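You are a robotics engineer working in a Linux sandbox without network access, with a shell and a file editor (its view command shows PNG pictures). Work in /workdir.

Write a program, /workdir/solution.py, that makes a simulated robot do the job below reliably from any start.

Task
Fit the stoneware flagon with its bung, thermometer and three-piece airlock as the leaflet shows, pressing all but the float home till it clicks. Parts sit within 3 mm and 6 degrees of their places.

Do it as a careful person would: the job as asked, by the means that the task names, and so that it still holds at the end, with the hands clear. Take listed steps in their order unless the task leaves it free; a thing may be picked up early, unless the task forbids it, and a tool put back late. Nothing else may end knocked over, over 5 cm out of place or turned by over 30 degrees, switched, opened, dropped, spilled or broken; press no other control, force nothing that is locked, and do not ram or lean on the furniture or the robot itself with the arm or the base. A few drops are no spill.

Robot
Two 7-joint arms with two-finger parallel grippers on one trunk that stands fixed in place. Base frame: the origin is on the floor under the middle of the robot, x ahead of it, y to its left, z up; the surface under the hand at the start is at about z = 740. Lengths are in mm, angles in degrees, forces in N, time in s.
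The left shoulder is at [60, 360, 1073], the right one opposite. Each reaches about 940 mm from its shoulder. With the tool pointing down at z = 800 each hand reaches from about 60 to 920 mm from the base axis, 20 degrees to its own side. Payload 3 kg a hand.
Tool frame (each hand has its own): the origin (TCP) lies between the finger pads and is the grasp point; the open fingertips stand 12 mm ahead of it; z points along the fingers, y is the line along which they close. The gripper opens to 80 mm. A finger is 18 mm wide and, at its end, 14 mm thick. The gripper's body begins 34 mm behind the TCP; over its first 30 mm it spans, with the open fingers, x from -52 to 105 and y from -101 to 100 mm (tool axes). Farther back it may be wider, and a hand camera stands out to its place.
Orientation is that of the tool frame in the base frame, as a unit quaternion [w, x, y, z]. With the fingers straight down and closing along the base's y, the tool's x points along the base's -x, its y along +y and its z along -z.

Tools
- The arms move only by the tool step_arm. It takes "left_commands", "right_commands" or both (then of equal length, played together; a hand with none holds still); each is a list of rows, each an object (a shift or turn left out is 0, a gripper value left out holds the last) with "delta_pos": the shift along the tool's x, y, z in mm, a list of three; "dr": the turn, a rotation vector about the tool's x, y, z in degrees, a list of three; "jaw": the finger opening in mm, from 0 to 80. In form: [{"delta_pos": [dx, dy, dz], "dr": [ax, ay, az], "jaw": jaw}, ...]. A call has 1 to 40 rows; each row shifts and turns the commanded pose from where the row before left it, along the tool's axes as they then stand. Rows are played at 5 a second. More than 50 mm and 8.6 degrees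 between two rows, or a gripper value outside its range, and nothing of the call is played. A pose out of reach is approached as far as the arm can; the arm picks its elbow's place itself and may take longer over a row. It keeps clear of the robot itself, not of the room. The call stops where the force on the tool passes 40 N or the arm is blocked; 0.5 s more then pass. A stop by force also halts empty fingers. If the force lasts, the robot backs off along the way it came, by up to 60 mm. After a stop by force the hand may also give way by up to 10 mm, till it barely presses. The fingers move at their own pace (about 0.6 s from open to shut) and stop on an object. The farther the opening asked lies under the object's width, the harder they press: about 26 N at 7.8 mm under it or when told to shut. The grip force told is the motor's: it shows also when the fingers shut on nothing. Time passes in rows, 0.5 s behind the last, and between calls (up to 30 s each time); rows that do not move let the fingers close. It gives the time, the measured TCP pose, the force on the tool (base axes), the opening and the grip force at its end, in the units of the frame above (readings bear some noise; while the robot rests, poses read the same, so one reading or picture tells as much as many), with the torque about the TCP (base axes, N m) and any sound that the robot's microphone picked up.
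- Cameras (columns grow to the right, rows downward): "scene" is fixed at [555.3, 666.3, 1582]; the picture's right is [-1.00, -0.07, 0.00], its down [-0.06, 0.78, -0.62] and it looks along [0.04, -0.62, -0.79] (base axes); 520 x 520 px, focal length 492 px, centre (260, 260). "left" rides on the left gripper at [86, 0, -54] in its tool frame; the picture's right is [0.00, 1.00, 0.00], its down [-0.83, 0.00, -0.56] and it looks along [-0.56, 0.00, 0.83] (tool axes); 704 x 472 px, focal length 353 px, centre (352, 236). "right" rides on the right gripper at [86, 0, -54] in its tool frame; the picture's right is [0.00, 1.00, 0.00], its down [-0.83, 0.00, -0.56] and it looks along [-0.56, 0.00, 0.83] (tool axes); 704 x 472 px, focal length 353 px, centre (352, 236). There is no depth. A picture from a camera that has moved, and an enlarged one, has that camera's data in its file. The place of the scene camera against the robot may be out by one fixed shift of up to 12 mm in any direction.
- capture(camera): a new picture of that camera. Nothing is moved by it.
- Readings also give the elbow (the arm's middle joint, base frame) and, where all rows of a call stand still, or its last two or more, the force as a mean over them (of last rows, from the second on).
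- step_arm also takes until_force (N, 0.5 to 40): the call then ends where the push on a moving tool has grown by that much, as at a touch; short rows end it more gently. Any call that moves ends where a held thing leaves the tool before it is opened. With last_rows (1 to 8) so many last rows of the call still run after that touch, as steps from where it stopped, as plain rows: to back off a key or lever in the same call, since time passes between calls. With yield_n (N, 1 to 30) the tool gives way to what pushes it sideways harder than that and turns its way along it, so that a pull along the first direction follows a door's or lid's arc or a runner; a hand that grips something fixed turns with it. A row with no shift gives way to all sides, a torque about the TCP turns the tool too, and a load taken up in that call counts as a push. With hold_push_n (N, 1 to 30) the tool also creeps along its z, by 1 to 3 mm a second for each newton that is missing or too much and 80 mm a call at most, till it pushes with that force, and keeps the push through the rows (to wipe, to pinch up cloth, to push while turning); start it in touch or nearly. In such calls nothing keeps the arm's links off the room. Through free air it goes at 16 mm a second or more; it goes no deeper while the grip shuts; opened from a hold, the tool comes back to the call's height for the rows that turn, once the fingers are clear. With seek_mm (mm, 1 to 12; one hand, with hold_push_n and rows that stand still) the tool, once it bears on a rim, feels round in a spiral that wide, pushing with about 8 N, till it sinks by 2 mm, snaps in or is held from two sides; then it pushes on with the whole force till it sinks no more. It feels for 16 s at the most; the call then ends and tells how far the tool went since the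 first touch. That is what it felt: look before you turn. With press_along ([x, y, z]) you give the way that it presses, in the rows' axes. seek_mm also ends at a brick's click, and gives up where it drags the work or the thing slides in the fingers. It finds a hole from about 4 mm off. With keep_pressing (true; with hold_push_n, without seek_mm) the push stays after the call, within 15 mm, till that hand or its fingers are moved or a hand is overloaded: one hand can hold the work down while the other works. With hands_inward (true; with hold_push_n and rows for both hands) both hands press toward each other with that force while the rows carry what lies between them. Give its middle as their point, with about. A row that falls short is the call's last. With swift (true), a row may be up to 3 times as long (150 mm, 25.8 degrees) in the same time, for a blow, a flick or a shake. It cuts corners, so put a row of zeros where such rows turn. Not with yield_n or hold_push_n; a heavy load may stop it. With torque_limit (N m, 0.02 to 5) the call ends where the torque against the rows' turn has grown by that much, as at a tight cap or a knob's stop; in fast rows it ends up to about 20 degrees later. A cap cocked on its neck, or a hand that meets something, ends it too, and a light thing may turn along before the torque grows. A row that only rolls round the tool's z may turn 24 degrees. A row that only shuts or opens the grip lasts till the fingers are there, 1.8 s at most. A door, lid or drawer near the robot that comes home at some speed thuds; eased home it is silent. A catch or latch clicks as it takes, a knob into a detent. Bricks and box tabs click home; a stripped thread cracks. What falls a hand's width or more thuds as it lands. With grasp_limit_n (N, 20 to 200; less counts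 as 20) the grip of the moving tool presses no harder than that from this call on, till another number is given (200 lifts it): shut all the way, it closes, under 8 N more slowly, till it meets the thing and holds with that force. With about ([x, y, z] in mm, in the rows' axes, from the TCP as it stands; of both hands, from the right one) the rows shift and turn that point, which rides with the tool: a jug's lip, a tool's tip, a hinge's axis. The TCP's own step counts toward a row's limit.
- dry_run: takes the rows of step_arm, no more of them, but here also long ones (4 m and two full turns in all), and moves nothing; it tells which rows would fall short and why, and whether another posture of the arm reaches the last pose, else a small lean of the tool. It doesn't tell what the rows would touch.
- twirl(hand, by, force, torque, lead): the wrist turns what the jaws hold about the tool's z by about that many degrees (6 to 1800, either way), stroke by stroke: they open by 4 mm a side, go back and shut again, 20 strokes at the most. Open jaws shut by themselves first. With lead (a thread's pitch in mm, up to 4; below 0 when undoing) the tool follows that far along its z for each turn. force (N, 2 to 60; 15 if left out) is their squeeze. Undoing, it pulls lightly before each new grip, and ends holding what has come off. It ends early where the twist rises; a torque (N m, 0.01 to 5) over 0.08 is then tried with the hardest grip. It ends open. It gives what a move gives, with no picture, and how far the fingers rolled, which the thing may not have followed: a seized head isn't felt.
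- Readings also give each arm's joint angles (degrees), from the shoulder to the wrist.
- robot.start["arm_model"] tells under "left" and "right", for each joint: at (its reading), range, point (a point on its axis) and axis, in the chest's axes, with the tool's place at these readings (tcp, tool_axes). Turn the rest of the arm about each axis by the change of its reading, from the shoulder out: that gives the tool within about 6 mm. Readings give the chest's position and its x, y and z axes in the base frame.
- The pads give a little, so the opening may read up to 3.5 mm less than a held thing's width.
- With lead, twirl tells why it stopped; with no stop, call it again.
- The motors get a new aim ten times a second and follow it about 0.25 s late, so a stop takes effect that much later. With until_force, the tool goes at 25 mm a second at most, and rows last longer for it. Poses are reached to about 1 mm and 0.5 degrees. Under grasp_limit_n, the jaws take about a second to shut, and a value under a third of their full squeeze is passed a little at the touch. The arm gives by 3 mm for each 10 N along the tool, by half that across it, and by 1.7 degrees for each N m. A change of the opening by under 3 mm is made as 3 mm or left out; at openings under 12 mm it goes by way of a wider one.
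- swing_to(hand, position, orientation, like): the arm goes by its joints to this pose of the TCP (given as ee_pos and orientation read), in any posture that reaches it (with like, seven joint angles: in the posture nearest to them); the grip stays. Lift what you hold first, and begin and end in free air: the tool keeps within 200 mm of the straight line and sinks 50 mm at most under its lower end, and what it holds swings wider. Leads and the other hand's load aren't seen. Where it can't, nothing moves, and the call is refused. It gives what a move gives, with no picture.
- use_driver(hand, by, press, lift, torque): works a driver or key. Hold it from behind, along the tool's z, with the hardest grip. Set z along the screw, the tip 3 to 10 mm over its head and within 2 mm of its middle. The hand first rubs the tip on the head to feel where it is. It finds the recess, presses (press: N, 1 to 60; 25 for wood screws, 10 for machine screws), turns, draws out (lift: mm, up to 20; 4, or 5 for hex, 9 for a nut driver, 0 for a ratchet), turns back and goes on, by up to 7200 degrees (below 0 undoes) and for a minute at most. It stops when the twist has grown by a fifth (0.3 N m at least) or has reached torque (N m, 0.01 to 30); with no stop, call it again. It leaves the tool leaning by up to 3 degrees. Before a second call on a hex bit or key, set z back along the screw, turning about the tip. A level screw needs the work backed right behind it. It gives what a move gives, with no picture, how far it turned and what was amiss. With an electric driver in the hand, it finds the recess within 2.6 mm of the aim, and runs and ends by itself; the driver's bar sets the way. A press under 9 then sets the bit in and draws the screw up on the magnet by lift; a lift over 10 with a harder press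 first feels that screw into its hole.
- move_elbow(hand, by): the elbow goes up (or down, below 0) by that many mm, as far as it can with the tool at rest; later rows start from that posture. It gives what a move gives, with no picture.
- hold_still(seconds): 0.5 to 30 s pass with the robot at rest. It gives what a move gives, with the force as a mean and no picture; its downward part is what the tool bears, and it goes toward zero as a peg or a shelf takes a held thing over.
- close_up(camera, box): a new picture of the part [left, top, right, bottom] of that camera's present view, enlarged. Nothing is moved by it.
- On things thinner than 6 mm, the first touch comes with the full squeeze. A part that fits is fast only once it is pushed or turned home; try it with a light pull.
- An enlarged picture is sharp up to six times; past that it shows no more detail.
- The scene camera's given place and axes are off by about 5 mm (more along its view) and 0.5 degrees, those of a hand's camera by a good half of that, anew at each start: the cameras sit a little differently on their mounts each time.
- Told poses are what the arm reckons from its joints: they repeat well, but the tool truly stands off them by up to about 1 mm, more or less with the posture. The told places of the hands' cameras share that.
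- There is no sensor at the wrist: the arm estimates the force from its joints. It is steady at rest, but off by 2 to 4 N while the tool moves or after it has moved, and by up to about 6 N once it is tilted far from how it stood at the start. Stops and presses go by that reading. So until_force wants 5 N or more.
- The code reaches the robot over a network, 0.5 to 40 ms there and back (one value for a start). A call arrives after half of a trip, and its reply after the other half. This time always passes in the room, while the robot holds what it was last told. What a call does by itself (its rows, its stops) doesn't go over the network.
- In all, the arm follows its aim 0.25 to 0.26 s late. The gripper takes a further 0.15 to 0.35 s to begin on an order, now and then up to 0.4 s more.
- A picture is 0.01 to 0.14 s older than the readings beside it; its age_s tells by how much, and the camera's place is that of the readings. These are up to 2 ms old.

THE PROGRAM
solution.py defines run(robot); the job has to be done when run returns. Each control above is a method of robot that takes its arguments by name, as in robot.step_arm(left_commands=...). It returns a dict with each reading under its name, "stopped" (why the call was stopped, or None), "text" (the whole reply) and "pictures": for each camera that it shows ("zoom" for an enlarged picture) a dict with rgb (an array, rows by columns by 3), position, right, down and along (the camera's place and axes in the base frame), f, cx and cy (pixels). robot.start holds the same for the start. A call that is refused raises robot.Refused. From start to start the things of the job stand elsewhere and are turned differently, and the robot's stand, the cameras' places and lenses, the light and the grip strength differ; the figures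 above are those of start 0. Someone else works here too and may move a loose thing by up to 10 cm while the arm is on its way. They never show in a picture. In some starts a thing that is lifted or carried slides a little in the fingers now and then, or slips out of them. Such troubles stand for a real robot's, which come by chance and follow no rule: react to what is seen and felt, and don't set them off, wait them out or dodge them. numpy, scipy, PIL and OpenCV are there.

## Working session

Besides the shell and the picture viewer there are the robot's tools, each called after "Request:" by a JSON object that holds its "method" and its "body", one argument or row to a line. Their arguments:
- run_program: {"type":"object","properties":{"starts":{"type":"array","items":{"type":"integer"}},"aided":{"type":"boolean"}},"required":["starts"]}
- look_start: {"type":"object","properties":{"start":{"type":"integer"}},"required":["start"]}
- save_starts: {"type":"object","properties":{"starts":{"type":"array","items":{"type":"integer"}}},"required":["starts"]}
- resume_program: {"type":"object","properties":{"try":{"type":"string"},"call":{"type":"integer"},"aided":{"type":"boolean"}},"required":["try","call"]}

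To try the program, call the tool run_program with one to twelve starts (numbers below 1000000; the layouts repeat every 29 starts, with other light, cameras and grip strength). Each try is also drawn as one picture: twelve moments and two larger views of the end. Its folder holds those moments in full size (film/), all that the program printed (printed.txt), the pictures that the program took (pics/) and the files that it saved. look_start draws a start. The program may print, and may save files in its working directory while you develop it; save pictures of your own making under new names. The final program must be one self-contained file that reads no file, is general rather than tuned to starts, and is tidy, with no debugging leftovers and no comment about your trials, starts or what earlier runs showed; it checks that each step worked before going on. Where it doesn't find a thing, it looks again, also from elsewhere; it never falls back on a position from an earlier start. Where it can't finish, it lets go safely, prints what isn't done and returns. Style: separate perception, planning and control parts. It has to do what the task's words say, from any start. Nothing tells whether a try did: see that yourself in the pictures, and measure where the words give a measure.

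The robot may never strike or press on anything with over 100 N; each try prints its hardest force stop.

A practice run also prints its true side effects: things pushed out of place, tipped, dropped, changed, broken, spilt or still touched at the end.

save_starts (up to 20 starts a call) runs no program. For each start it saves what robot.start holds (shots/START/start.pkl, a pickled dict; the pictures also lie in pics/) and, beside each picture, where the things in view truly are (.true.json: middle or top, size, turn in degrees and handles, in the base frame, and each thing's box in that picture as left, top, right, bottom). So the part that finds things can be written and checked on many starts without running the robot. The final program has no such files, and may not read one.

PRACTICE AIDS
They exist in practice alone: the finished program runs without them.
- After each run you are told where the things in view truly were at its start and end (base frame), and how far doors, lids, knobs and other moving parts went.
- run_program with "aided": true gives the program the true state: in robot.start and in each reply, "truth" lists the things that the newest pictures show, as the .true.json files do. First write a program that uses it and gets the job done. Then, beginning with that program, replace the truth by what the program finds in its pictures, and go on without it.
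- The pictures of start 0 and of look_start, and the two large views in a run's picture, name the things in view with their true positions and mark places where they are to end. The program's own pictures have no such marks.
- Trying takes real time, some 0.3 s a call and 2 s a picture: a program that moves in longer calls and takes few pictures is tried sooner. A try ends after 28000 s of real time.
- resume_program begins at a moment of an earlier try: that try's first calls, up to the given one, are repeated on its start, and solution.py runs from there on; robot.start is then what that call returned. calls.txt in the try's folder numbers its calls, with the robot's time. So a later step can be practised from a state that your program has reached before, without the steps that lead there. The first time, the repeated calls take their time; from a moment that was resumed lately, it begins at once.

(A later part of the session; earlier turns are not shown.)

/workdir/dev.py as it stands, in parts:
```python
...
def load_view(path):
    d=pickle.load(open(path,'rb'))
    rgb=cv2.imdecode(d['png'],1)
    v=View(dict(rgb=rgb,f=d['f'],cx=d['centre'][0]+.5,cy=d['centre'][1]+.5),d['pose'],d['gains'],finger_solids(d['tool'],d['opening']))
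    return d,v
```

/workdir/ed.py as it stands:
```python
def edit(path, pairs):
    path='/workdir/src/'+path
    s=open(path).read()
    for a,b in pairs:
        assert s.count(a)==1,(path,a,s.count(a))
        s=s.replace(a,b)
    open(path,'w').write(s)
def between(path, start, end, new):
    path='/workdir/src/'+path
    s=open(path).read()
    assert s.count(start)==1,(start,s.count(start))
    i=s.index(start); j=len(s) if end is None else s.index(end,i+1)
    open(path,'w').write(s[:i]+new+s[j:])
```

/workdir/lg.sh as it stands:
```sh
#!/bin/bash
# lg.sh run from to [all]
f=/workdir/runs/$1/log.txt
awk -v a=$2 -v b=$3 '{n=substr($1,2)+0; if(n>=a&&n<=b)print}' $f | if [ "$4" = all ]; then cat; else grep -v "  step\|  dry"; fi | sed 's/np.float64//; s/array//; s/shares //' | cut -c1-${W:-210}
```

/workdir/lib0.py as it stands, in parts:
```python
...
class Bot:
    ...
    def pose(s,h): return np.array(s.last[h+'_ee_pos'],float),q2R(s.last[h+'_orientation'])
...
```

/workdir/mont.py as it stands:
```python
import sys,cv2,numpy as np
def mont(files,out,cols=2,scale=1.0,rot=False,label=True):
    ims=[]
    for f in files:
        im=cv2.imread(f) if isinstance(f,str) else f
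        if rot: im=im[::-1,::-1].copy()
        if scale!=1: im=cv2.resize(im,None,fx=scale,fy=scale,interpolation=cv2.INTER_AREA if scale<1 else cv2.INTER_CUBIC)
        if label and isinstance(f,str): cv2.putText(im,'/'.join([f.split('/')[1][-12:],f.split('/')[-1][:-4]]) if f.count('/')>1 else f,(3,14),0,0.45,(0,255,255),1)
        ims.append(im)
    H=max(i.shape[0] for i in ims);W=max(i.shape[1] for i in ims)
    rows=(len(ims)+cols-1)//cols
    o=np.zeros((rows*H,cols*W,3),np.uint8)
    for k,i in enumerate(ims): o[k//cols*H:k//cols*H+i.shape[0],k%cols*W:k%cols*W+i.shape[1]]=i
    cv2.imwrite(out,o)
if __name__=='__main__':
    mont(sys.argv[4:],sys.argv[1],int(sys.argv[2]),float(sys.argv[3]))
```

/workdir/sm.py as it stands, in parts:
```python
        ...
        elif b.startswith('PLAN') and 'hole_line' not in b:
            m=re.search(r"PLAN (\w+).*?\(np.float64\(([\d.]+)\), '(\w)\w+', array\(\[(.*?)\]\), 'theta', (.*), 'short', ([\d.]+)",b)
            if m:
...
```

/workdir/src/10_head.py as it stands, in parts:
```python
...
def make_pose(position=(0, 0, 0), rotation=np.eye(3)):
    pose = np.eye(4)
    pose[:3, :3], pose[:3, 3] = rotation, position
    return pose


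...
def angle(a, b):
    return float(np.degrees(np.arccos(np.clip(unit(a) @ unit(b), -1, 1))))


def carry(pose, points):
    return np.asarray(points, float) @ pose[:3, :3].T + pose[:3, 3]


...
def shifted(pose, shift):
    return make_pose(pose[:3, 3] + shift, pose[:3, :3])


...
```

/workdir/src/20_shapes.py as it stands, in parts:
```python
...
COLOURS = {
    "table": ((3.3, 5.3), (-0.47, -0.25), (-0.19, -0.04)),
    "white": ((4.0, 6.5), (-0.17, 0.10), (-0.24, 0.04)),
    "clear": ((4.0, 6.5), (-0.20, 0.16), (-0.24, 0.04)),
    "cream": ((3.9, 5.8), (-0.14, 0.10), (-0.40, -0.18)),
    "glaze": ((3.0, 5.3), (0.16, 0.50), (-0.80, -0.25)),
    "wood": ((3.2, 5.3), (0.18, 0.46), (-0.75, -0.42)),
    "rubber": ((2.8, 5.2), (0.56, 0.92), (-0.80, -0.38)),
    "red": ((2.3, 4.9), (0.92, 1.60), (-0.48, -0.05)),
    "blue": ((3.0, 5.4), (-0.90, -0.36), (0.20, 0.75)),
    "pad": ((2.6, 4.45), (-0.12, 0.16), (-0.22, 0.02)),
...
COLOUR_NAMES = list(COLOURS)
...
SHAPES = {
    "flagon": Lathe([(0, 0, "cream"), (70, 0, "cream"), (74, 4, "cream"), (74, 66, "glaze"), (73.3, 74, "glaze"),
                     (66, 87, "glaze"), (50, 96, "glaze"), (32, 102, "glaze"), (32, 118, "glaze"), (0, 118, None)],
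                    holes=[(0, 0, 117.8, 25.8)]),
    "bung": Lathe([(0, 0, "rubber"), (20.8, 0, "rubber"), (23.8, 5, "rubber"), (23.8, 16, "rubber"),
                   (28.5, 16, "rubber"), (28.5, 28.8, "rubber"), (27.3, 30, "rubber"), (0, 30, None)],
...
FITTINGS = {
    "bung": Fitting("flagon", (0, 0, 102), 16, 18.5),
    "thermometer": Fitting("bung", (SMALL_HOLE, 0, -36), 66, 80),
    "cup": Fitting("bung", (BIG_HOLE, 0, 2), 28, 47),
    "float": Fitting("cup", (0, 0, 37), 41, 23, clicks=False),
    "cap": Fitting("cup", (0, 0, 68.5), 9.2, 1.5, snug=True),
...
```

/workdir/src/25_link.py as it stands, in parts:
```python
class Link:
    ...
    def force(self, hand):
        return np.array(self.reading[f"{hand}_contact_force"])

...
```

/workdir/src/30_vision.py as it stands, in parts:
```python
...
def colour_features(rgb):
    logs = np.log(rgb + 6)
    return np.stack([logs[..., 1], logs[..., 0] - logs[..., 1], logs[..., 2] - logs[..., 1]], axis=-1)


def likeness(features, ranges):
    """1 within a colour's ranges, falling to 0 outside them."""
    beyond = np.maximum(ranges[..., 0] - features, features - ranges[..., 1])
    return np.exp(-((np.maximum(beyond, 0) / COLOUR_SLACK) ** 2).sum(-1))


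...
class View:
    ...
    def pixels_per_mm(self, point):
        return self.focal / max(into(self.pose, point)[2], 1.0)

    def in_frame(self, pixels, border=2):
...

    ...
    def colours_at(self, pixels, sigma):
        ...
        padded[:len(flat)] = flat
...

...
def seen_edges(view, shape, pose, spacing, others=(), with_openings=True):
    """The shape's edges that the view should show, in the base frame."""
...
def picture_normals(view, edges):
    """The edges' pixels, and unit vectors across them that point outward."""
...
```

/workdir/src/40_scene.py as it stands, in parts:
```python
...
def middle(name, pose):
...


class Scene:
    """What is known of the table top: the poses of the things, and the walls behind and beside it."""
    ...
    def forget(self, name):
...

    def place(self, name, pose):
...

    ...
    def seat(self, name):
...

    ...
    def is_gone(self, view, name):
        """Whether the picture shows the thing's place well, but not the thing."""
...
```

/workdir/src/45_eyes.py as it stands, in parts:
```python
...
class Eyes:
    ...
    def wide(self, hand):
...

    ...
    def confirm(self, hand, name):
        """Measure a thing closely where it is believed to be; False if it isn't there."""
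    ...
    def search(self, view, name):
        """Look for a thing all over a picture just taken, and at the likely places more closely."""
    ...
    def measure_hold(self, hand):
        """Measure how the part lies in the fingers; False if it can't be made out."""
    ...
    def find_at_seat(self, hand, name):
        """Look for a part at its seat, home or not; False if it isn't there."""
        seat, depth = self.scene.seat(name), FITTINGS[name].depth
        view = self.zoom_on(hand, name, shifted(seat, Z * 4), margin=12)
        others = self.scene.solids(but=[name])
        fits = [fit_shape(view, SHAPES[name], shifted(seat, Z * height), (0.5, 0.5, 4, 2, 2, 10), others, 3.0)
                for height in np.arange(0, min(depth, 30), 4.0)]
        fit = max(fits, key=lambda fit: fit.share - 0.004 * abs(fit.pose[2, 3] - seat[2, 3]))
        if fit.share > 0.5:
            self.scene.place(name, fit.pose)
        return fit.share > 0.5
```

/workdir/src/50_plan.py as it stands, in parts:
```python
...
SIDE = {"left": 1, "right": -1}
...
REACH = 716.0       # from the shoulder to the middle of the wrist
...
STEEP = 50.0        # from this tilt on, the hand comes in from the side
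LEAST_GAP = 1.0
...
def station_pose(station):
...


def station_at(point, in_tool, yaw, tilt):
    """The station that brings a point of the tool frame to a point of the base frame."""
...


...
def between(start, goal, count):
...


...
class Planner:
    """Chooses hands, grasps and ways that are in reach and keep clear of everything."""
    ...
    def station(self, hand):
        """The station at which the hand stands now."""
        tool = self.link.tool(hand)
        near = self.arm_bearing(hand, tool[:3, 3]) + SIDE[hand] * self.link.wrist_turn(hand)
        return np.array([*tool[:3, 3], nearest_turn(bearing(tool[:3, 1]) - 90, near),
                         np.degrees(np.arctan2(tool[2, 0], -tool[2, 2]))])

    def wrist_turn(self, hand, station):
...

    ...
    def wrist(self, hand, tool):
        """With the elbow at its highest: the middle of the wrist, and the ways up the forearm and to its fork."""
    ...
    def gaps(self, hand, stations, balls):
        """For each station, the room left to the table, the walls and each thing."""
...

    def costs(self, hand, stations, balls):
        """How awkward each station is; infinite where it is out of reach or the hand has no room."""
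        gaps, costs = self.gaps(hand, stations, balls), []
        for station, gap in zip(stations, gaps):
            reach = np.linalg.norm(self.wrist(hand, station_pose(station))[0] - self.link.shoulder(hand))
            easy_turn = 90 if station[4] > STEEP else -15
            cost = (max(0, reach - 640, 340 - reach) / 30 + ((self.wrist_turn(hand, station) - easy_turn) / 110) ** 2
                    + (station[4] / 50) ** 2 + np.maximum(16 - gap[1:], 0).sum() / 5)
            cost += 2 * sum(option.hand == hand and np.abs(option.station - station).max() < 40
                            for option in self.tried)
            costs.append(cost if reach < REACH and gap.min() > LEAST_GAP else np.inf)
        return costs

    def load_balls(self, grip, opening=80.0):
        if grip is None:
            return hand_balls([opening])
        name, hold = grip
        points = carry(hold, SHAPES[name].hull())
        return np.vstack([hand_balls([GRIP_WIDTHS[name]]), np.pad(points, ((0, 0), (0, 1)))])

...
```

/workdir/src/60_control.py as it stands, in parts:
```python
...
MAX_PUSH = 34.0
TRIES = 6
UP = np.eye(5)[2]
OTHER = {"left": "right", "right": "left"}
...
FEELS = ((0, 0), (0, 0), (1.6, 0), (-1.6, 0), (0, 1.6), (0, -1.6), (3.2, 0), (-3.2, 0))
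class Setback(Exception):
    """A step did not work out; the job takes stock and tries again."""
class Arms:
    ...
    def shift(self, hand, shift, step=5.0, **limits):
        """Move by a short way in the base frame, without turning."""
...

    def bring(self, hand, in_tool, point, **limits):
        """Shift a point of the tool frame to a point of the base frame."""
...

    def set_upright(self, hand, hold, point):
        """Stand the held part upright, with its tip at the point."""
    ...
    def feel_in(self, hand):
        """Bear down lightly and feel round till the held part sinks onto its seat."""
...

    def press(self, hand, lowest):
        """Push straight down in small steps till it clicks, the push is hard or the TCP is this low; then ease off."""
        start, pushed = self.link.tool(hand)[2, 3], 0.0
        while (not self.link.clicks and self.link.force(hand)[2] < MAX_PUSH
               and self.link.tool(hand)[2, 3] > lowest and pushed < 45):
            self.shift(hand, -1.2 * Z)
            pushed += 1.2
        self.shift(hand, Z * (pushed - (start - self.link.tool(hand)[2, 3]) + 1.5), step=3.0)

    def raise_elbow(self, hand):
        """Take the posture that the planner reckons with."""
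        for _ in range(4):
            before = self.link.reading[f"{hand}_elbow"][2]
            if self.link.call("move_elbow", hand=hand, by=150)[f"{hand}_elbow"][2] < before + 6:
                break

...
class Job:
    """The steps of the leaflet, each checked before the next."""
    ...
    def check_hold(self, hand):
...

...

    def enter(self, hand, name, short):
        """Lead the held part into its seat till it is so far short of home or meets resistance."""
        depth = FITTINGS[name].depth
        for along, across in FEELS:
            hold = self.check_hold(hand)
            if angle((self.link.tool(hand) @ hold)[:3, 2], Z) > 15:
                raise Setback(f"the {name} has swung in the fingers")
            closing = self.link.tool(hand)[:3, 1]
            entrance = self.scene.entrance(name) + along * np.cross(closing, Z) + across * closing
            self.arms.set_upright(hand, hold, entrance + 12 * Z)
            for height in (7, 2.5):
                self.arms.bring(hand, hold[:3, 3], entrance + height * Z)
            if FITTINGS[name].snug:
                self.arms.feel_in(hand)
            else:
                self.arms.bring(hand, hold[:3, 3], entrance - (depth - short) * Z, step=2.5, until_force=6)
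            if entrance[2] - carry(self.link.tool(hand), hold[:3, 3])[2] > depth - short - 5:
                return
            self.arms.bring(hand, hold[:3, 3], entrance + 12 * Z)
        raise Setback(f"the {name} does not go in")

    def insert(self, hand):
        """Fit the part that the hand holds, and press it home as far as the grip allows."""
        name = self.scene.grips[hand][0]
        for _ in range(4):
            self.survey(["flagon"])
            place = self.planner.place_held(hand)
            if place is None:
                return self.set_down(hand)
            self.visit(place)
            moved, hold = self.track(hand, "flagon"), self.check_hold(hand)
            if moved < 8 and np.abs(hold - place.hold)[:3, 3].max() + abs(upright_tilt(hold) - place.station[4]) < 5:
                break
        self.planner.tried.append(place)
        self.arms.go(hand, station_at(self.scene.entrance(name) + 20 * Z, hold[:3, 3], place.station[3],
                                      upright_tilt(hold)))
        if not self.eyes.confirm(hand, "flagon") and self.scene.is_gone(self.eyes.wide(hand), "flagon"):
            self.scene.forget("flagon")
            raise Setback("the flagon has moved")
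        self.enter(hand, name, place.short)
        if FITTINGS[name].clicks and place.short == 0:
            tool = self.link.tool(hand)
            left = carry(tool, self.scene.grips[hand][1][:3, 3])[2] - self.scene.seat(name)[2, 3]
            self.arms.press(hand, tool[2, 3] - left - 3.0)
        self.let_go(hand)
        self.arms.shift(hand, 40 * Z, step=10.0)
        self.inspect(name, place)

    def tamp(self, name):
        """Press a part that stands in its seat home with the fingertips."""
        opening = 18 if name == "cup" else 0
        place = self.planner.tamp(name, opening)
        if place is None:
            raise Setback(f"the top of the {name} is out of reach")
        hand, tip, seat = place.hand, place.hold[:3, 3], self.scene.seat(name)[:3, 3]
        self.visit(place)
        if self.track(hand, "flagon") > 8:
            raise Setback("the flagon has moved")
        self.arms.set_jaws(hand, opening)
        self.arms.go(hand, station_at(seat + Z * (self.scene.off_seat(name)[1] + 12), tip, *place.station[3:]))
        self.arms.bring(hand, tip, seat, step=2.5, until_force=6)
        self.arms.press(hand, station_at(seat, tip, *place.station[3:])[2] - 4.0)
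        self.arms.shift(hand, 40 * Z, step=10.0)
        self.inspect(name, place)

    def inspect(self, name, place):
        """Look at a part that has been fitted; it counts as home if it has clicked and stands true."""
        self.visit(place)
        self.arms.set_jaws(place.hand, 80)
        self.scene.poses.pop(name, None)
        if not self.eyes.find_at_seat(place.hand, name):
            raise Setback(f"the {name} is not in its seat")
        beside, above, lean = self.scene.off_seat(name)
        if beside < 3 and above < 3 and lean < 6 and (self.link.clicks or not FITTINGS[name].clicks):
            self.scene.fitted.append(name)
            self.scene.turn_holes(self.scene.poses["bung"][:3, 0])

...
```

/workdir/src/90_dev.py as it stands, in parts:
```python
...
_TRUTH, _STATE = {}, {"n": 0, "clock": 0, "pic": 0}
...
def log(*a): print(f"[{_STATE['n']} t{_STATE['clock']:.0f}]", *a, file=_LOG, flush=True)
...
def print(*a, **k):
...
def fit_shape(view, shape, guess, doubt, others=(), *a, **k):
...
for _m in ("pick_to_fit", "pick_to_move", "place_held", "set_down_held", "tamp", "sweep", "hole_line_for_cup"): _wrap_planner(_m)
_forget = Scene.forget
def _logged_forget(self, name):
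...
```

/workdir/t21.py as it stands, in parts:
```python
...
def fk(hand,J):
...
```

```bash
cd /workdir && W=420 ./lg.sh 023_start5 255 278 all | sed 's/ J \[.*\] el \[[^]]*\]//' | grep -v "  dry" | cut -c1-330; python3 mont.py v/m.png 3 0.62 runs/023_start1/o0233_cap.jpg runs/023_start1/o0146_cap.jpg runs/023_start6/o0235_cap.jpg runs/023_start6/o0274_cap.jpg runs/023_start2/o0289_float.jpg runs/023_start0/o0197_cap.jpg
```

```text
[255 t300]   step l 7 [642.    5.6 955.8] F [ 2.   3.2 -0.8] w 37.0 
[256 t300] confirm flagon True [0.73] n 308 [644.9  17.1 799. ] ERR [-1.1 -0.9 -0. ] tilt 0.0/0 holes 76.2 true 76.0 ERR [-1.1 -0.9 -0. ] tilt 0.0/0
[257 t300] measure_hold cap True [0.89, 0.38, 0.89, 0.44, 0.89, 0.38, 0.9] n 473 [641.6   5.7 948.1] ERR [-0.4 -1.3  0.1] tilt 0.1/0 pad [ 0.4  0.1 11.2] tip [ 0.1 -0.4 14.2] tilt 0.0 roll -0.1
[258 t302]   step l 2 [642.5   5.9 947.4] F [ 0.4  2.1 -0.8] w 37.0 
[259 t303]   step l 1 [642.5   5.7 943.1] F [ 0.9  3.  -0.6] w 37.0 
[260 t304]   step l 1 [642.7   5.2 938.1] F [ 0.1  2.9 -0.2] w 37.0 
[261 t321]   step l 3 [640.2   4.5 929.3] F [ 7.  -1.   6.5] w 37.0 ['the left tool went since the first touch: [-2.7, -0.4, 1.8]']
[262 t322]   step l 1 [641.    4.6 929. ] F [ 8.  -1.4  8.9] w 37.0 
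[263 t323]   step l 1 [641.3   4.7 928.9] F [ 8.1 -2.2 10.6] w 37.0 
[264 t323]   step l 1 [641.    4.4 928.9] F [ 8.9 -2.4 12.5] w 37.0 
[265 t324]   step l 1 [641.4   4.1 928.7] F [ 8.6 -2.5 13.5] w 37.0 
[266 t325]   step l 1 [641.7   3.9 928.5] F [ 9.1 -2.1 15. ] w 37.0 
[267 t326]   step l 1 [642.2   3.8 928.1] F [ 9.6 -2.2 15.9] w 37.0 
[268 t326]   step l 1 [642.    3.9 928.1] F [10.2 -2.7 17.7] w 37.0 
[269 t327]   step l 1 [642.2   3.7 927.5] F [10.5 -2.9 17.8] w 37.0 ['heard: snap']
[270 t328]   step l 4 [638.5   4.  927.6] F [ 5.7 -3.   5.3] w 37.0 
[271 t330]   step l 3 [638.9   3.4 927.4] F [ 1.1  1.5 -0.2] w 48.2 
[272 t332]   step l 5 [637.1   5.9 962.9] F [-0.1  1.2 -2.4] w 48.2 
[273 t334]   step l 5 [ 637.7    6.8 1071.4] F [ 0.9  1.4 -0.8] w 48.2 
[274 t335]   step l 3 [ 641.9  -30.7 1072.2] F [ 1.4  0.5 -1.7] w 48.2 
[276 t337]   step l 3 [ 642.1  -30.6 1071.8] F [ 1.5  0.1 -1.7] w 79.9 
[277 t337] find_at_seat cap True [0.99, 0.99, 0.99] n 460 [640.4   1.6 919.7] ERR [-0.6 -0.4  0.7] tilt 0.5/0 off seat [-1.6 -3.9  0.7]
[277 t337] ATTEMPT cap
[278 t342]   step l 20 [ 378.2  469.6 1100.3] F [ 0.8  1.7 -0.5] w 79.9 
```

View /workdir/v/m.png

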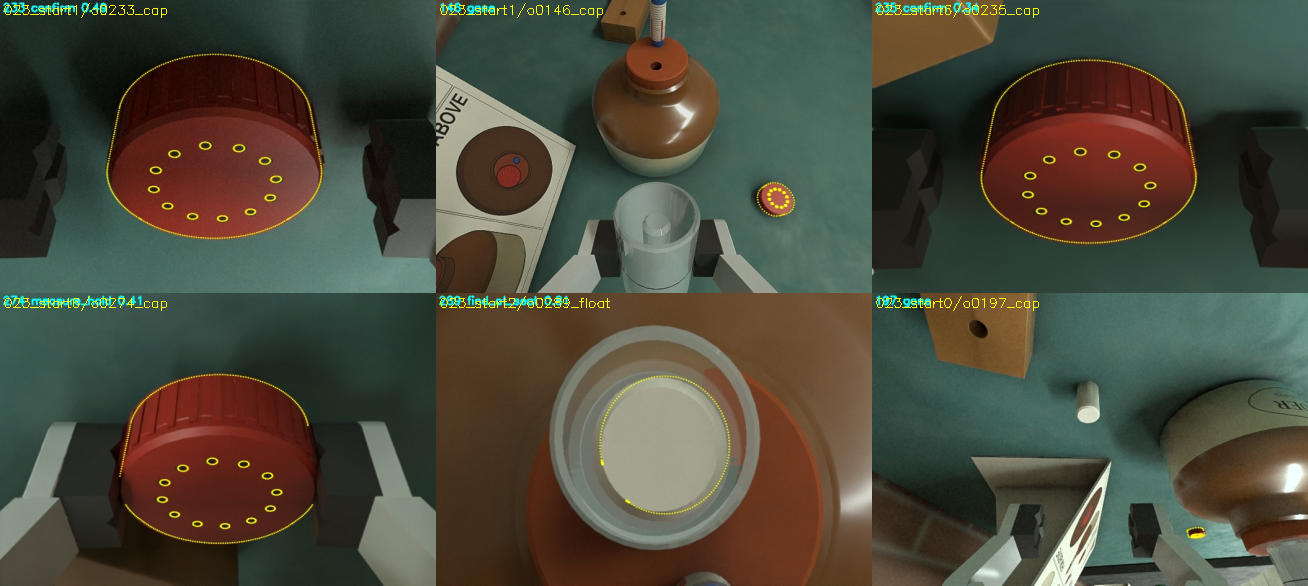

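```bash
cd /workdir && W=420 ./lg.sh 023_start2 166 236 all | sed 's/ J \[.*\] el \[[^]]*\]//; s/shares//; s/True \[[^]]*\]//' | grep  "measure\|confirm\|step r 1[0-9]" | cut -c1-190; echo; W=420 ./lg.sh 023_start5 145 180 all | sed 's/ J \[.*\] el \[[^]]*\]//; s/True \[[^]]*\]//' | grep  "measure\|confirm\|step r 1[0-9]" | cut -c1-190
```

```text
[169 t218] confirm flagon False [0.24] n 159 [603.6 107.5 799. ] ERR [-0.4  0.5 -0. ] tilt 0.0/0 holes -144.6 true 33.0 ERR [-0.4  0.5 -0. ] tilt 0.0/0
[171 t218] measure_hold cup  n 188 [593.4 102.  931.5] ERR [-0.6  0.  -1.5] tilt 0.2/0 pad [-0.7 -0.3 59. ] tip [50.9  0.2 33. ] tilt -60.2 roll 0.0
[175 t223]   step r 14 [590.3  99.7 937.3] F [1.7 1.8 5.4] w 31.2 
[177 t224] measure_hold cup  n 188 [592.9 100.9 922.4] ERR [-1.1 -0.1 -1.6] tilt 0.3/0 pad [-0.9  0.1 59. ] tip [50.9 -0.1 32.9] tilt -60.5 roll -0.0
[181 t228]   step r 14 [589.8  99.9 933.7] F [2.  2.6 6.3] w 31.2 
[183 t229] measure_hold cup  n 192 [592.6 101.5 922.7] ERR [-0.4  0.5 -1.3] tilt 0.3/0 pad [-0.7 -0.  58.8] tip [50.8 -0.  32.6] tilt -60.4 roll 0.0
[187 t234]   step r 13 [591.5 100.8 930.4] F [0.1 2.6 4.3] w 31.2 ["stopped in row 7 (right hand): the force on the tool changed by as much as was asked; the commanded pose now lies on the r
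[189 t235] measure_hold cup  n 189 [594.3 102.4 922.2] ERR [-0.7  0.4 -0.8] tilt 0.4/0 pad [-0.6 -0.2 59.1] tip [51.2  0.2 32.6] tilt -60.6 roll -0.1
[193 t239]   step r 13 [589.   98.2 935.3] F [1.5 3.4 3.4] w 31.2 
[195 t240] measure_hold cup  n 204 [591.8 101.4 923.4] ERR [-1.2  0.4 -0.6] tilt 0.1/0 pad [-0.6 -0.4 58.8] tip [50.8  0.4 32.6] tilt -60.3 roll -0.0
[199 t244]   step r 13 [589.  101.1 930.7] F [2.3 2.2 3.5] w 31.2 
[201 t246] measure_hold cup  n 204 [593.6 101.9 923.4] ERR [-1.4 -0.1 -0.6] tilt 0.1/0 pad [-0.5 -0.4 59. ] tip [51.   0.5 32.7] tilt -60.3 roll -0.1
[205 t250]   step r 13 [591.   98.1 932.3] F [1.1 1.5 3.7] w 31.2 
[207 t251] measure_hold cup  n 188 [593.7  99.6 922.5] ERR [-0.3  0.6 -1.5] tilt 0.2/0 pad [-0.9 -0.1 59. ] tip [50.9  0.2 32.9] tilt -60.4 roll -0.1
[211 t256]   step r 13 [592.9 100.8 931.7] F [1.5 2.3 5.6] w 31.2 ["stopped in row 4 (right hand): the force on the tool changed by as much as was asked; the commanded pose now lies on the r
[213 t257] measure_hold cup  n 189 [595.7 102.7 922.4] ERR [-0.3  0.7 -1.6] tilt 0.3/0 pad [-0.8 -0.  59.2] tip [51.2 -0.1 32.8] tilt -60.6 roll 0.1
[217 t261]   step r 15 [586.6  97.9 936.7] F [1.  3.  2.9] w 31.2 
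[223 t267]   step r 13 [ 584.8   71.4 1023.2] F [0.3 1.7 3.2] w 31.2 
[227 t270] confirm flagon  n 214 [603.3 107.5 799. ] ERR [-0.7  0.5 -0. ] tilt 0.0/0 holes 32.9 true 33.0 ERR [-0.7  0.5 -0. ] tilt 0.0/0
[228 t270] measure_hold cup  n 188 [ 582.9   62.  1003.2] ERR [-0.1 -0.  -0.8] tilt 35.4/35 pad [-0.9  0.2 59.1] tip [51.1 -0.3 32.8] tilt -60.6 roll 0.1
[232 t276] confirm flagon False [0.42] n 186 [604.3 110.3 799. ] ERR [0.3 3.3 0. ] tilt 0.0/0 holes 31.9 true 33.0 ERR [0.3 3.3 0. ] tilt 0.0/0
[234 t276] measure_hold cup  n 190 [593.1 100.8 930.6] ERR [-0.9  0.8  0.6] tilt 0.5/0 pad [-0.7 -0.1 58.9] tip [50.8 -0.  32.8] tilt -60.3 roll 0.1

[145 t168]   step r 16 [ 635.9  -23.6 1022.8] F [ 0.9 -1.2  0.1] w 31.4 
[148 t169] confirm flagon  n 155 [646.2  18.1 799. ] ERR [ 0.2  0.1 -0. ] tilt 0.0/0 holes 76.2 true 76.0 ERR [ 0.2  0.1 -0. ] tilt 0.0/0
[149 t169] measure_hold cup  n 196 [ 633.2  -32.9 1002.3] ERR [ 0.2  0.1 -0.7] tilt 36.2/36 pad [-1.5 -0.1 59.5] tip [51.3  0.1 33.2] tilt -61.0 roll -0.0
[153 t176] confirm flagon  n 149 [646.3  19.1 799. ] ERR [0.3 1.1 0. ] tilt 0.0/0 holes 76.1 true 76.0 ERR [0.3 1.  0. ] tilt 0.0/0
[154 t176] measure_hold cup  n 197 [643.7   6.8 930.7] ERR [ 0.7 -0.2 -0.3] tilt 0.3/1 pad [-1.3  0.1 59.3] tip [51.1  0.  33. ] tilt -60.9 roll -0.1
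[158 t182]   step r 13 [641.7   3.3 910.3] F [-0.3 -3.7  2. ] w 31.4 ["stopped in row 12 (right hand): the force on the tool changed by as much as was asked; the commanded pose now lies on t
[160 t184] measure_hold cup  n 212 [643.2   7.4 923.1] ERR [0.2 0.4 0.1] tilt 0.2/0 pad [-1.3 -0.4 59.5] tip [51.5  0.5 32.9] tilt -61.1 roll -0.1
[164 t189]   step r 13 [642.5   3.1 926. ] F [ 0.1 -2.3  1.5] w 31.4 ["stopped in row 6 (right hand): the force on the tool changed by as much as was asked; the commanded pose now lies on th
[166 t190] measure_hold cup  n 196 [643.4   8.4 923.7] ERR [ 0.4  0.4 -0.3] tilt 0.4/0 pad [-1.8 -0.  59.5] tip [51.3  0.1 33. ] tilt -61.4 roll -0.1
[170 t194]   step r 13 [642.1   4.4 932.3] F [-0.1 -2.2  1.4] w 31.4 ["stopped in row 3 (right hand): the force on the tool changed by as much as was asked; the commanded pose now lies on th
[172 t196] measure_hold cup  n 196 [644.2   8.1 922.3] ERR [0.2 0.1 0.3] tilt 0.3/0 pad [-1.1 -0.1 59.7] tip [52.   0.1 32.3] tilt -61.6 roll -0.0
[176 t202]   step r 13 [642.1   2.4 906.4] F [ 0.2 -2.   5. ] w 31.4 
```

```bash
cd /workdir && cat > t23.py <<'EOF'
from dev import *
import collections
F=collections.defaultdict(list)
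for f in sorted(glob.glob('runs/02[03]_*/v*.pkl')):
    d,v=load_view(f); n=d['name']
    if n=='flagon' or n not in d['truth']: continue
    if np.abs(middle(n,d['fit'])-d['truth'][n]['centre']).max()>2.5: continue
    others=[(SHAPES[k],p) for k,p in d['poses'].items() if k!=n]+v.screens
    e=seen_edges(v,SHAPES[n],d['fit'],1.0,others,False); px,nr=picture_normals(v,e); s=v.pixels_per_mm(e.points.mean(0))
    ok=v.in_frame(px,8); ft=colour_features(v.colours_at(px-nr*max(2.5,0.6*s),1.0))
    for c in set(e.colours): F[n,COLOUR_NAMES[c]].append(ft[ok&(e.colours==c)])
for k,a in F.items():
    a=np.concatenate(a); q=np.percentile(a,[1,5,50,95,99],axis=0).T
    print(k,len(a),*q,'like',likeness(a,np.array(COLOURS[k[1]])).mean().round(2))
EOF
python3 t23.py
```

```text
('bung', 'rubber') 14659 [3.13 3.35 3.91 4.25 4.36] [0.46 0.52 0.62 0.71 0.75] [-0.75 -0.69 -0.58 -0.46 -0.42] like 0.96
('thermometer', 'blue') 4528 [3.54 3.64 4.06 4.73 5.24] [-0.8  -0.75 -0.49  0.    0.18] [-0.21 -0.11  0.29  0.42  0.44] like 0.67
('thermometer', 'white') 3519 [3.64 3.81 4.54 5.31 5.4 ] [-0.56 -0.27 -0.04  0.39  0.7 ] [-0.3  -0.25 -0.16  0.2   0.35] like 0.82
('thermometer', 'steel') 5241 [3.92 4.   4.23 4.51 4.58] [-0.66 -0.31  0.06  0.42  0.57] [-0.65 -0.6  -0.22 -0.08  0.37] like 0.99
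('cup', 'clear') 13650 [4.26 4.52 4.84 5.13 5.3 ] [-0.26 -0.21 -0.09  0.06  0.14] [-0.19 -0.15 -0.09 -0.06 -0.05] like 0.99
('cup', 'ink') 6002 [3.55 3.83 4.48 4.97 5.29] [-0.31 -0.23 -0.08  0.07  0.48] [-0.34 -0.17 -0.07  0.07  0.11] like 0.73
('float', 'white') 5294 [3.53 4.15 4.73 5.24 5.42] [-0.14 -0.11 -0.03  0.07  0.14] [-0.26 -0.23 -0.15 -0.1  -0.09] like 0.98
('cap', 'red') 6344 [2.67 3.14 3.73 4.17 4.34] [0.43 0.62 0.97 1.13 1.22] [-0.43 -0.38 -0.28 -0.18 -0.15] like 0.71
```

```bash
cd /workdir && W=520 ./lg.sh 023_start2 165 188 all | grep step | cut -c1-130,130-420 | sed 's/the commanded pose now.*//' ; sed -n 175,176p runs/023_start2/calls.txt | cut -c1-300;  python3 mont.py v/m.png 3 0.62 runs/023_start2/o0169_flagon.jpg runs/023_start2/o0171_cup.jpg runs/023_start2/o0183_cup.jpg runs/023_start2/o0232_flagon.jpg runs/023_start5/o0160_cup.jpg runs/023_start1/o0152_flagon.jpg
```

```text
[166 t214]   step r 8 [ 589.9   98.8 1023.3] F [0.5 2.9 1.8] w 31.2 J [ 88  35 -54 123 -12 -26  40] el [ 134 -143 1306] 
[167 t215]   step r 2 [ 589.9   98.7 1007.1] F [0.9 3.  5. ] w 31.2 J [ 86  36 -52 123 -12 -27  40] el [ 139 -138 1299] 
[168 t218]   step r 4 [590.7 100.1 953.2] F [0.1 2.6 5.1] w 31.2 J [ 84  44 -49 122  -8 -32  41] el [ 149 -109 1262] 
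[172 t220]   step r 2 [589.6  99.4 944.7] F [2.4 2.6 5.2] w 31.2 J [ 81  43 -44 122  -2 -32  34] el [ 156 -112 1262] 
[173 t221]   step r 2 [589.9  98.9 941.3] F [-0.8  2.5  5.5] w 31.2 J [ 80  43 -42 122  -1 -33  32] el [ 160 -113 1262] 
[174 t222]   step r 2 [590.3  99.9 937.5] F [1.6 1.8 5.4] w 31.2 J [ 78  43 -39 121   2 -33  28] el [ 166 -116 1262] 
[175 t223]   step r 14 [590.3  99.7 937.3] F [1.7 1.8 5.4] w 31.2 J [ 78  43 -39 121   2 -33  28] el [ 166 -116 1262] 
[176 t224]   step r 2 [589.8  99.3 944.1] F [0.1 3.8 2.3] w 31.2 J [ 78  42 -40 122   2 -32  28] el [ 164 -119 1267] 
[178 t225]   step r 2 [589.8  99.  945. ] F [1.7 3.3 2.1] w 31.2 J [ 78  42 -40 122   2 -32  28] el [ 164 -119 1268] 
[179 t226]   step r 2 [590.7 100.5 939.9] F [1.3 1.1 5.5] w 31.2 J [ 78  42 -39 121   2 -33  28] el [ 165 -117 1264] 
[180 t227]   step r 2 [590.3  99.5 937.7] F [0.2 2.1 5.1] w 31.2 J [ 78  42 -39 122   2 -33  28] el [ 166 -116 1263] 
[181 t228]   step r 14 [589.8  99.9 933.7] F [2.  2.6 6.3] w 31.2 J [ 81  45 -43 121  -1 -33  34] el [ 159 -108 1255] 
[182 t229]   step r 3 [589.8  99.9 944.1] F [2.1 2.1 2.5] w 31.2 J [ 81  43 -44 122  -2 -32  34] el [ 157 -113 1263] 
[184 t231]   step r 2 [591.7  99.9 945.1] F [0.7 2.6 2.7] w 31.2 J [ 81  43 -44 121  -2 -32  34] el [ 158 -113 1263] 
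[185 t232]   step r 2 [591.8 100.  939.2] F [1.9 1.7 4.9] w 31.2 J [ 80  44 -43 121  -2 -32  34] el [ 160 -111 1259] 
[186 t232]   step r 1 [591.8  99.8 934.8] F [1.2 2.1 4.6] w 31.2 J [ 80  44 -43 121  -1 -33  34] el [ 161 -109 1256] 
[187 t234]   step r 13 [591.5 100.8 930.4] F [0.1 2.6 4.3] w 31.2 J [ 80  45 -43 121   0 -33  34] el [ 160 -106 1252] ["stopped in row 7 (right hand): the force on the tool changed by as much as was asked; 
[188 t235]   step r 3 [591.6 100.8 943.9] F [1.5 2.  2.2] w 31.2 J [ 81  43 -44 121  -1 -32  33] el [ 157 -112 1262] 
175 222.7 s step_arm
176 223.6 s step_arm
```

View /workdir/v/m.png

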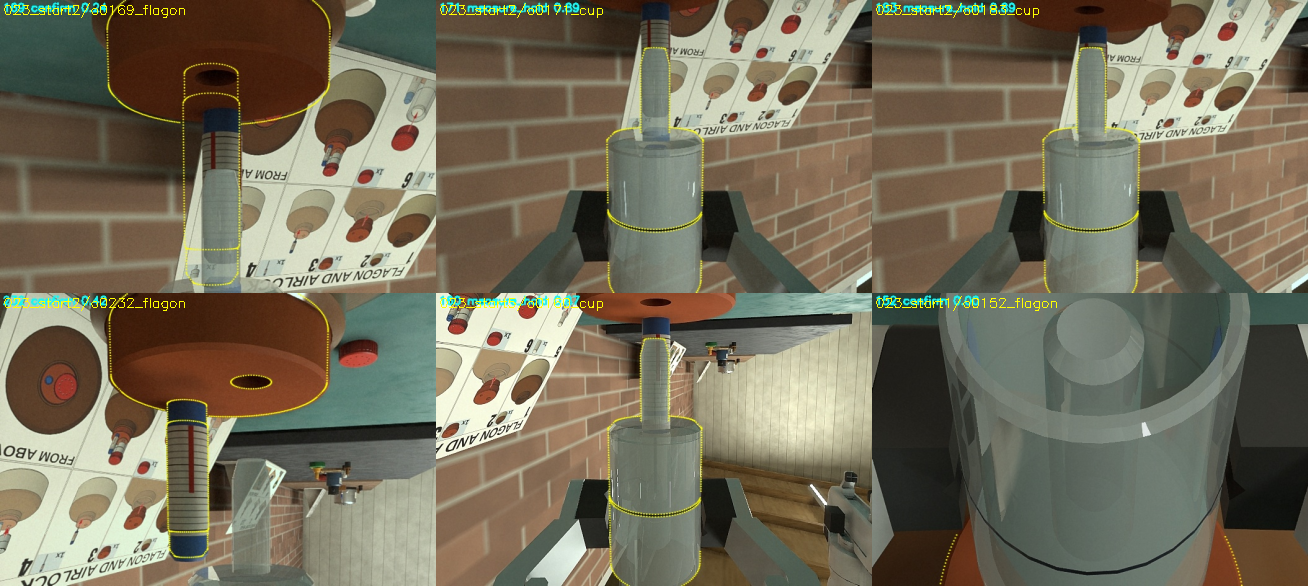

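```bash
cd /workdir && cat > t24.py <<'EOF'
from t21 import *
class L:
    def shoulder(self,h): return np.array([60,SIDE[h]*360,1073.])
P=Planner(L(),None)
for d in sorted(glob.glob('runs/023_*')+['runs/018_start3']):
    lines=open(d+'/log.txt').read().splitlines(); last=None
    for l in lines:
        m=re.search(r'step (\w) \d+ \[(.*?)\].* J \[(.*?)\]',l)
        if m: last=m
        if ('snap' in l or 'does not go in' in l or ('confirm' in l and 'flagon' not in l and last and float(last[2].split()[2])<860)):
            h={'l':'left','r':'right'}[last[1]]; J=np.array(last[3].split(),float)
            pts,A,T=fk(h,J); W,back,fork=P.wrist(h,T)
            tilt=np.degrees(np.arctan2(T[2,0],-T[2,2]))
            side=SIDE[h]*np.cross(back,Z); phi=angle(fork,-side)
            if abs(tilt)>20: print(d[5:],l.split()[0],h[0],'tilt',round(tilt),'J',J[[2,4,5,6]].astype(int),'model J6',round(angle(back,-T[:3,2])),'phi',round(phi),'dW',(pts[4]-W).round(),'z',pts[4][2].round())
EOF
python3 t24.py
```

```text
018_start3 [179 r tilt 31 J [  4 -61  38 -36] model J6 37 phi 68 dW [-13.   2.  -3.] z 973.0
018_start3 [205 r tilt -63 J [  12  118   40 -150] model J6 42 phi 129 dW [-23.   2.  -8.] z 1075.0
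023_start0 [177 r tilt 78 J [ 8 77 78 42] model J6 82 phi 82 dW [-9. -4. -7.] z 1010.0
023_start1 [166 l tilt 91 J [-11 112  83  42] model J6 77 phi 106 dW [-9.  0. -8.] z 963.0
023_start2 [154 r tilt 29 J [-8  6 64 -3] model J6 64 phi 0 dW [-4.  5. -0.] z 984.0
023_start2 [218 r tilt -61 J [-46  -2 -32  36] model J6 16 phi 160 dW [ -49.  -72. -138.] z 986.0
023_start2 [246 r tilt -60 J [  63   91    1 -149] model J6 34 phi 125 dW [-9.  0. -4.] z 1073.0
023_start5 [138 r tilt 29 J [ -3 -40  41 -80] model J6 43 phi 47 dW [-6.  5. -4.] z 941.0
023_start5 [182 r tilt -63 J [  34   92   30 -138] model J6 44 phi 112 dW [-17.  -1. -10.] z 1064.0
023_start6 [135 r tilt 30 J [-17  34  69  19] model J6 65 phi 22 dW [-1.  9.  2.] z 982.0
023_start6 [180 r tilt -62 J [-55  -4 -30  55] model J6 22 phi 153 dW [ -28.  -80. -120.] z 956.0
023_start7 [89 r tilt -28 J [ -1  49  25 -85] model J6 26 phi 59 dW [-10. -10.  -7.] z 1025.0
023_start7 [119 r tilt -27 J [-9 13 42 -8] model J6 42 phi 2 dW [-3.  4.  0.] z 1045.0
023_start7 [140 r tilt 30 J [-21 -24  37 -67] model J6 45 phi 50 dW [-13.  19. -11.] z 955.0
023_start7 [176 r tilt -59 J [ 38  46  16 -95] model J6 33 phi 97 dW [-15. -15. -31.] z 1009.0
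023_start7 [195 r tilt -28 J [ -9  78  18 -99] model J6 17 phi 103 dW [-39. -12. -20.] z 974.0
```

```bash
cd /workdir && cat > /tmp/e4.py <<'EOF'
import sys; sys.path.insert(0,'/workdir')
from ed import *
edit('20_shapes.py',[
('"rubber": ((2.8, 5.2), (0.56, 0.92), (-0.80, -0.38)),','"rubber": ((2.8, 5.2), (0.50, 0.92), (-0.80, -0.42)),'),
('"red": ((2.3, 4.9), (0.92, 1.60), (-0.48, -0.05)),','"red": ((2.3, 4.9), (0.55, 1.60), (-0.40, -0.05)),'),
('"blue": ((3.0, 5.4), (-0.90, -0.36), (0.20, 0.75)),','"blue": ((3.0, 5.4), (-0.90, -0.25), (0.14, 0.75)),'),
])
between('50_plan.py','    def costs(self','    def load_balls(self','''    def strain(self, hand, station):
        """How awkward a station is for the arm; infinite where it is out of reach."""
        tool = station_pose(station)
        wrist, back, fork = self.wrist(hand, tool)
        reach = np.linalg.norm(wrist - self.link.shoulder(hand))
        bend, roll = angle(back, -tool[:3, 2]), angle(fork, SIDE[hand] * np.cross(Z, back))
        if reach > REACH or roll > 140:
            return np.inf
        easy_turn = 90 if station[4] > STEEP else -15
        return (max(0, reach - 640, 340 - reach) / 30 + ((self.wrist_turn(hand, station) - easy_turn) / 110) ** 2
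                + (station[4] / 50) ** 2 + max(0, 28 - bend) / 8 + max(0, roll - 110) / 15)

    def costs(self, hand, stations, balls):
        """The cost of each station; infinite where it is out of reach or the hand has no room."""
        costs = []
        for station, gap in zip(stations, self.gaps(hand, stations, balls)):
            repeats = sum(option.hand == hand and np.abs(option.station - station).max() < 40 for option in self.tried)
            crowding = np.maximum(16 - gap[1:], 0).sum() / 5 if gap.min() > LEAST_GAP else np.inf
            costs.append(self.strain(hand, station) + crowding + 2 * repeats)
        return costs

''')
between('60_control.py','    def enter(self','    def insert(self','''    def sunk(self, hand):
        """How far the tip of the held part is below the entrance of its seat."""
        name, hold = self.scene.grips[hand]
        return self.scene.entrance(name)[2] - carry(self.link.tool(hand), hold[:3, 3])[2]

    def check_upright(self, hand):
        name, hold = self.scene.grips[hand]
        if angle((self.link.tool(hand) @ hold)[:3, 2], Z) > 15:
            raise Setback(f"the {name} has swung in the fingers")

    def enter(self, hand, name, short):
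        """Lead the held part into its seat till it is so far short of home or meets the catch."""
        depth = FITTINGS[name].depth - short
        for along, across in FEELS:
            tip = self.check_hold(hand)[:3, 3]
            self.check_upright(hand)
            closing = self.link.tool(hand)[:3, 1]
            entrance = self.scene.entrance(name) + along * np.cross(closing, Z) + across * closing
            self.arms.set_upright(hand, self.scene.grips[hand][1], entrance + 12 * Z)
            for height in (7, 2.5):
                self.arms.bring(hand, tip, entrance + height * Z)
            self.arms.bring(hand, tip, entrance - depth * Z, step=2.5, until_force=6)
            if self.sunk(hand) < LEAD_IN and FITTINGS[name].snug:
                self.arms.feel_in(hand)
            elif LEAD_IN < self.sunk(hand) < depth - CATCH:
                self.arms.bring(hand, tip, entrance - depth * Z, step=2.5, until_force=12)
            if self.sunk(hand) > max(LEAD_IN, depth - CATCH):
                self.eyes.measure_hold(hand)
                self.check_upright(hand)
                if self.sunk(hand) > max(LEAD_IN, depth - CATCH) - 2:
                    return
            self.arms.shift(hand, Z * (self.sunk(hand) + 12))
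        raise Setback(f"the {name} does not go in")

''')
edit('60_control.py',[
('''TRIES = 6
''','''LEAD_IN = 3.0   # a tip that is this deep has found its hole
CATCH = 7.0     # the catch is met no earlier than this above the seat
TRIES = 8
'''),
('''        if not self.eyes.confirm(hand, "flagon") and self.scene.is_gone(self.eyes.wide(hand), "flagon"):
''','''        seen = -35 < place.station[4] < STEEP and self.eyes.confirm(hand, "flagon")
        if not seen and self.scene.is_gone(self.eyes.wide(hand), "flagon"):
'''),
('''            tool = self.link.tool(hand)
            left = carry(tool, self.scene.grips[hand][1][:3, 3])[2] - self.scene.seat(name)[2, 3]
            self.arms.press(hand, tool[2, 3] - left - 3.0)
''','''            if self.arms.press(hand, FITTINGS[name].depth - self.sunk(hand) + 5) < 5 and not self.link.clicks:
                self.scene.forget("flagon")
                raise Setback(f"there is no seat under the {name}")
'''),
('''        self.arms.press(hand, station_at(seat, tip, *place.station[3:])[2] - 4.0)
''','''        self.arms.press(hand, carry(self.link.tool(hand), tip)[2] - seat[2] + 4)
'''),
('if beside < 3 and above < 3 and lean < 6 and','if beside < 8 and above < 3 and lean < 6 and'),
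])
between('60_control.py','    def press(self','    def raise_elbow(self','''    def press(self, hand, most):
        """Push down in small steps, by so much at most, till it clicks or is hard; ease off and give the force."""
        start, unloaded, pushed, hardest = self.link.tool(hand)[2, 3], self.link.force(hand)[2], 0.0, 0.0
        while not self.link.clicks and hardest < MAX_PUSH and start - self.link.tool(hand)[2, 3] < most and pushed < 45:
            self.shift(hand, -1.2 * Z)
            pushed, hardest = pushed + 1.2, max(hardest, self.link.force(hand)[2])
        self.shift(hand, Z * (pushed - (start - self.link.tool(hand)[2, 3]) + 1.5), step=3.0)
        return hardest

''')
edit('60_control.py',[("start, unloaded, pushed, hardest = self.link.tool(hand)[2, 3], self.link.force(hand)[2], 0.0, 0.0","start, pushed, hardest = self.link.tool(hand)[2, 3], 0.0, 0.0"),
("+ 5) < 5 and not","+ 5) < 7 and not")])
edit('45_eyes.py',[('(0.5, 0.5, 4, 2, 2, 10), others, 3.0)','(1.5, 1.5, 1.5, 2, 2, 10), others, 3.0)'),('0.004 * abs','0.008 * abs')])
edit('90_dev.py',[('''_forget = Scene.forget''','''_sunk = Job.sunk
def _logged_sunk(self, hand):
    out = _sunk(self, hand)
    if _STATE.get("sunk") != _STATE["n"]: log("SUNK", round(out, 1))
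    _STATE["sunk"] = _STATE["n"]
    return out
Job.sunk = _logged_sunk
_forget = Scene.forget''')])
EOF
python3 /tmp/e4.py && ./mk.sh && cat > t25.py <<'EOF'
from dev import *
import sys
for f in sorted(glob.glob(sys.argv[1]+'/v*.pkl')):
    d=pickle.load(open(f,'rb'))
    if d['method']!='find_at_seat' or d['name'] not in sys.argv[2:]: continue
    d,v=load_view(f); n=d['name']; poses=d['poses']; seat=poses[FITTINGS[n].host]@make_pose(FITTINGS[n].seat)
    others=[(SHAPES[k],p) for k,p in poses.items() if k!=n]
    fits=[fit_shape(v,SHAPES[n],shifted(seat,Z*h),(1.5,1.5,1.5,2,2,10),others,3.0) for h in np.arange(0,min(FITTINGS[n].depth,30),4.)]
    b=max(fits,key=lambda f:f.share-0.008*abs(f.pose[2,3]-seat[2,3]))
    print(f[5:],n,[(round(f.share,2),round(f.pose[2,3]-seat[2,3])) for f in fits],round(b.pose[2,3]-seat[2,3],1),round(angle(b.pose[:3,2],Z),1))
EOF
python3 t25.py 'runs/02[03]_*' float thermometer | sed 's/np.float64//g; s/[(),]//g'
```

```text
1923 solution.py
020_start0/v0124.pkl thermometer [0.63 1 0.67 2 0.44 7 0.35 11 0.29 15 0.28 19 0.31 23 0.22 27] 2.2 1.4
020_start1/v0144.pkl thermometer [0.75 1 0.75 2 0.71 4 0.54 10 0.45 15 0.25 20 0.15 25 0.18 28] 0.6 0.0
020_start2/v0138.pkl thermometer [0.74 0 0.75 1 0.62 6 0.52 10 0.28 16 0.24 20 0.23 23 0.13 29] 1.0 0.4
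020_start4/v0136.pkl thermometer [0.64 0 0.67 2 0.58 5 0.39 11 0.45 15 0.27 20 0.27 23 0.15 28] 1.7 0.6
020_start4/v0232.pkl float [0.75 -1 0.68 2 0.74 6 0.62 14 0.6 17 0.58 20 0.56 23 0.71 28] -1.4 1.3
023_start0/v0130.pkl thermometer [0.66 0 0.66 2 0.39 7 0.31 11 0.31 15 0.29 19 0.26 22 0.21 28] 0.4 1.0
023_start0/v0227.pkl float [0.96 0 0.96 2 0.47 10 0.58 13 0.6 16 0.74 19 0.56 24 0.54 28] 0.4 0.1
023_start1/v0122.pkl thermometer [0.75 1 0.74 2 0.75 4 0.5 11 0.27 16 0.14 21 0.17 24 0.18 28] 0.7 0.0
023_start1/v0217.pkl float [0.92 1 0.93 2 0.8 5 0.59 13 0.54 16 0.47 20 0.48 23 0.49 27] 1.0 0.1
023_start2/v0117.pkl thermometer [0.73 0 0.71 1 0.69 4 0.42 10 0.39 15 0.24 20 0.23 23 0.19 28] -0.3 0.1
023_start2/v0289.pkl float [0.72 0 0.62 2 0.54 6 0.65 11 0.73 15 0.45 20 0.53 24 0.54 28] 0.1 1.7
023_start5/v0127.pkl thermometer [0.64 0 0.64 1 0.56 5 0.47 11 0.42 15 0.28 20 0.25 23 0.2 27] 0.1 0.3
023_start5/v0231.pkl float [0.96 0 0.45 4 0.46 10 0.5 13 0.51 15 0.48 16 0.3 24 0.31 28] 0.1 0.6
023_start6/v0124.pkl thermometer [0.71 0 0.68 2 0.41 7 0.27 12 0.27 15 0.22 20 0.29 23 0.16 28] 0.4 0.7
023_start6/v0224.pkl float [0.77 -1 0.82 1 0.75 4 0.58 10 0.42 16 0.38 20 0.37 24 0.43 27] 1.0 2.0
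023_start7/v0127.pkl thermometer [0.78 1 0.76 2 0.45 7 0.31 11 0.28 14 0.2 20 0.25 24 0.2 27] 0.6 1.1
023_start7/v0221.pkl float [0.87 -1 0.21 4 0.44 9 0.53 12 0.51 14 0.21 19 0.25 24 0.26 28] -0.7 0.6
```

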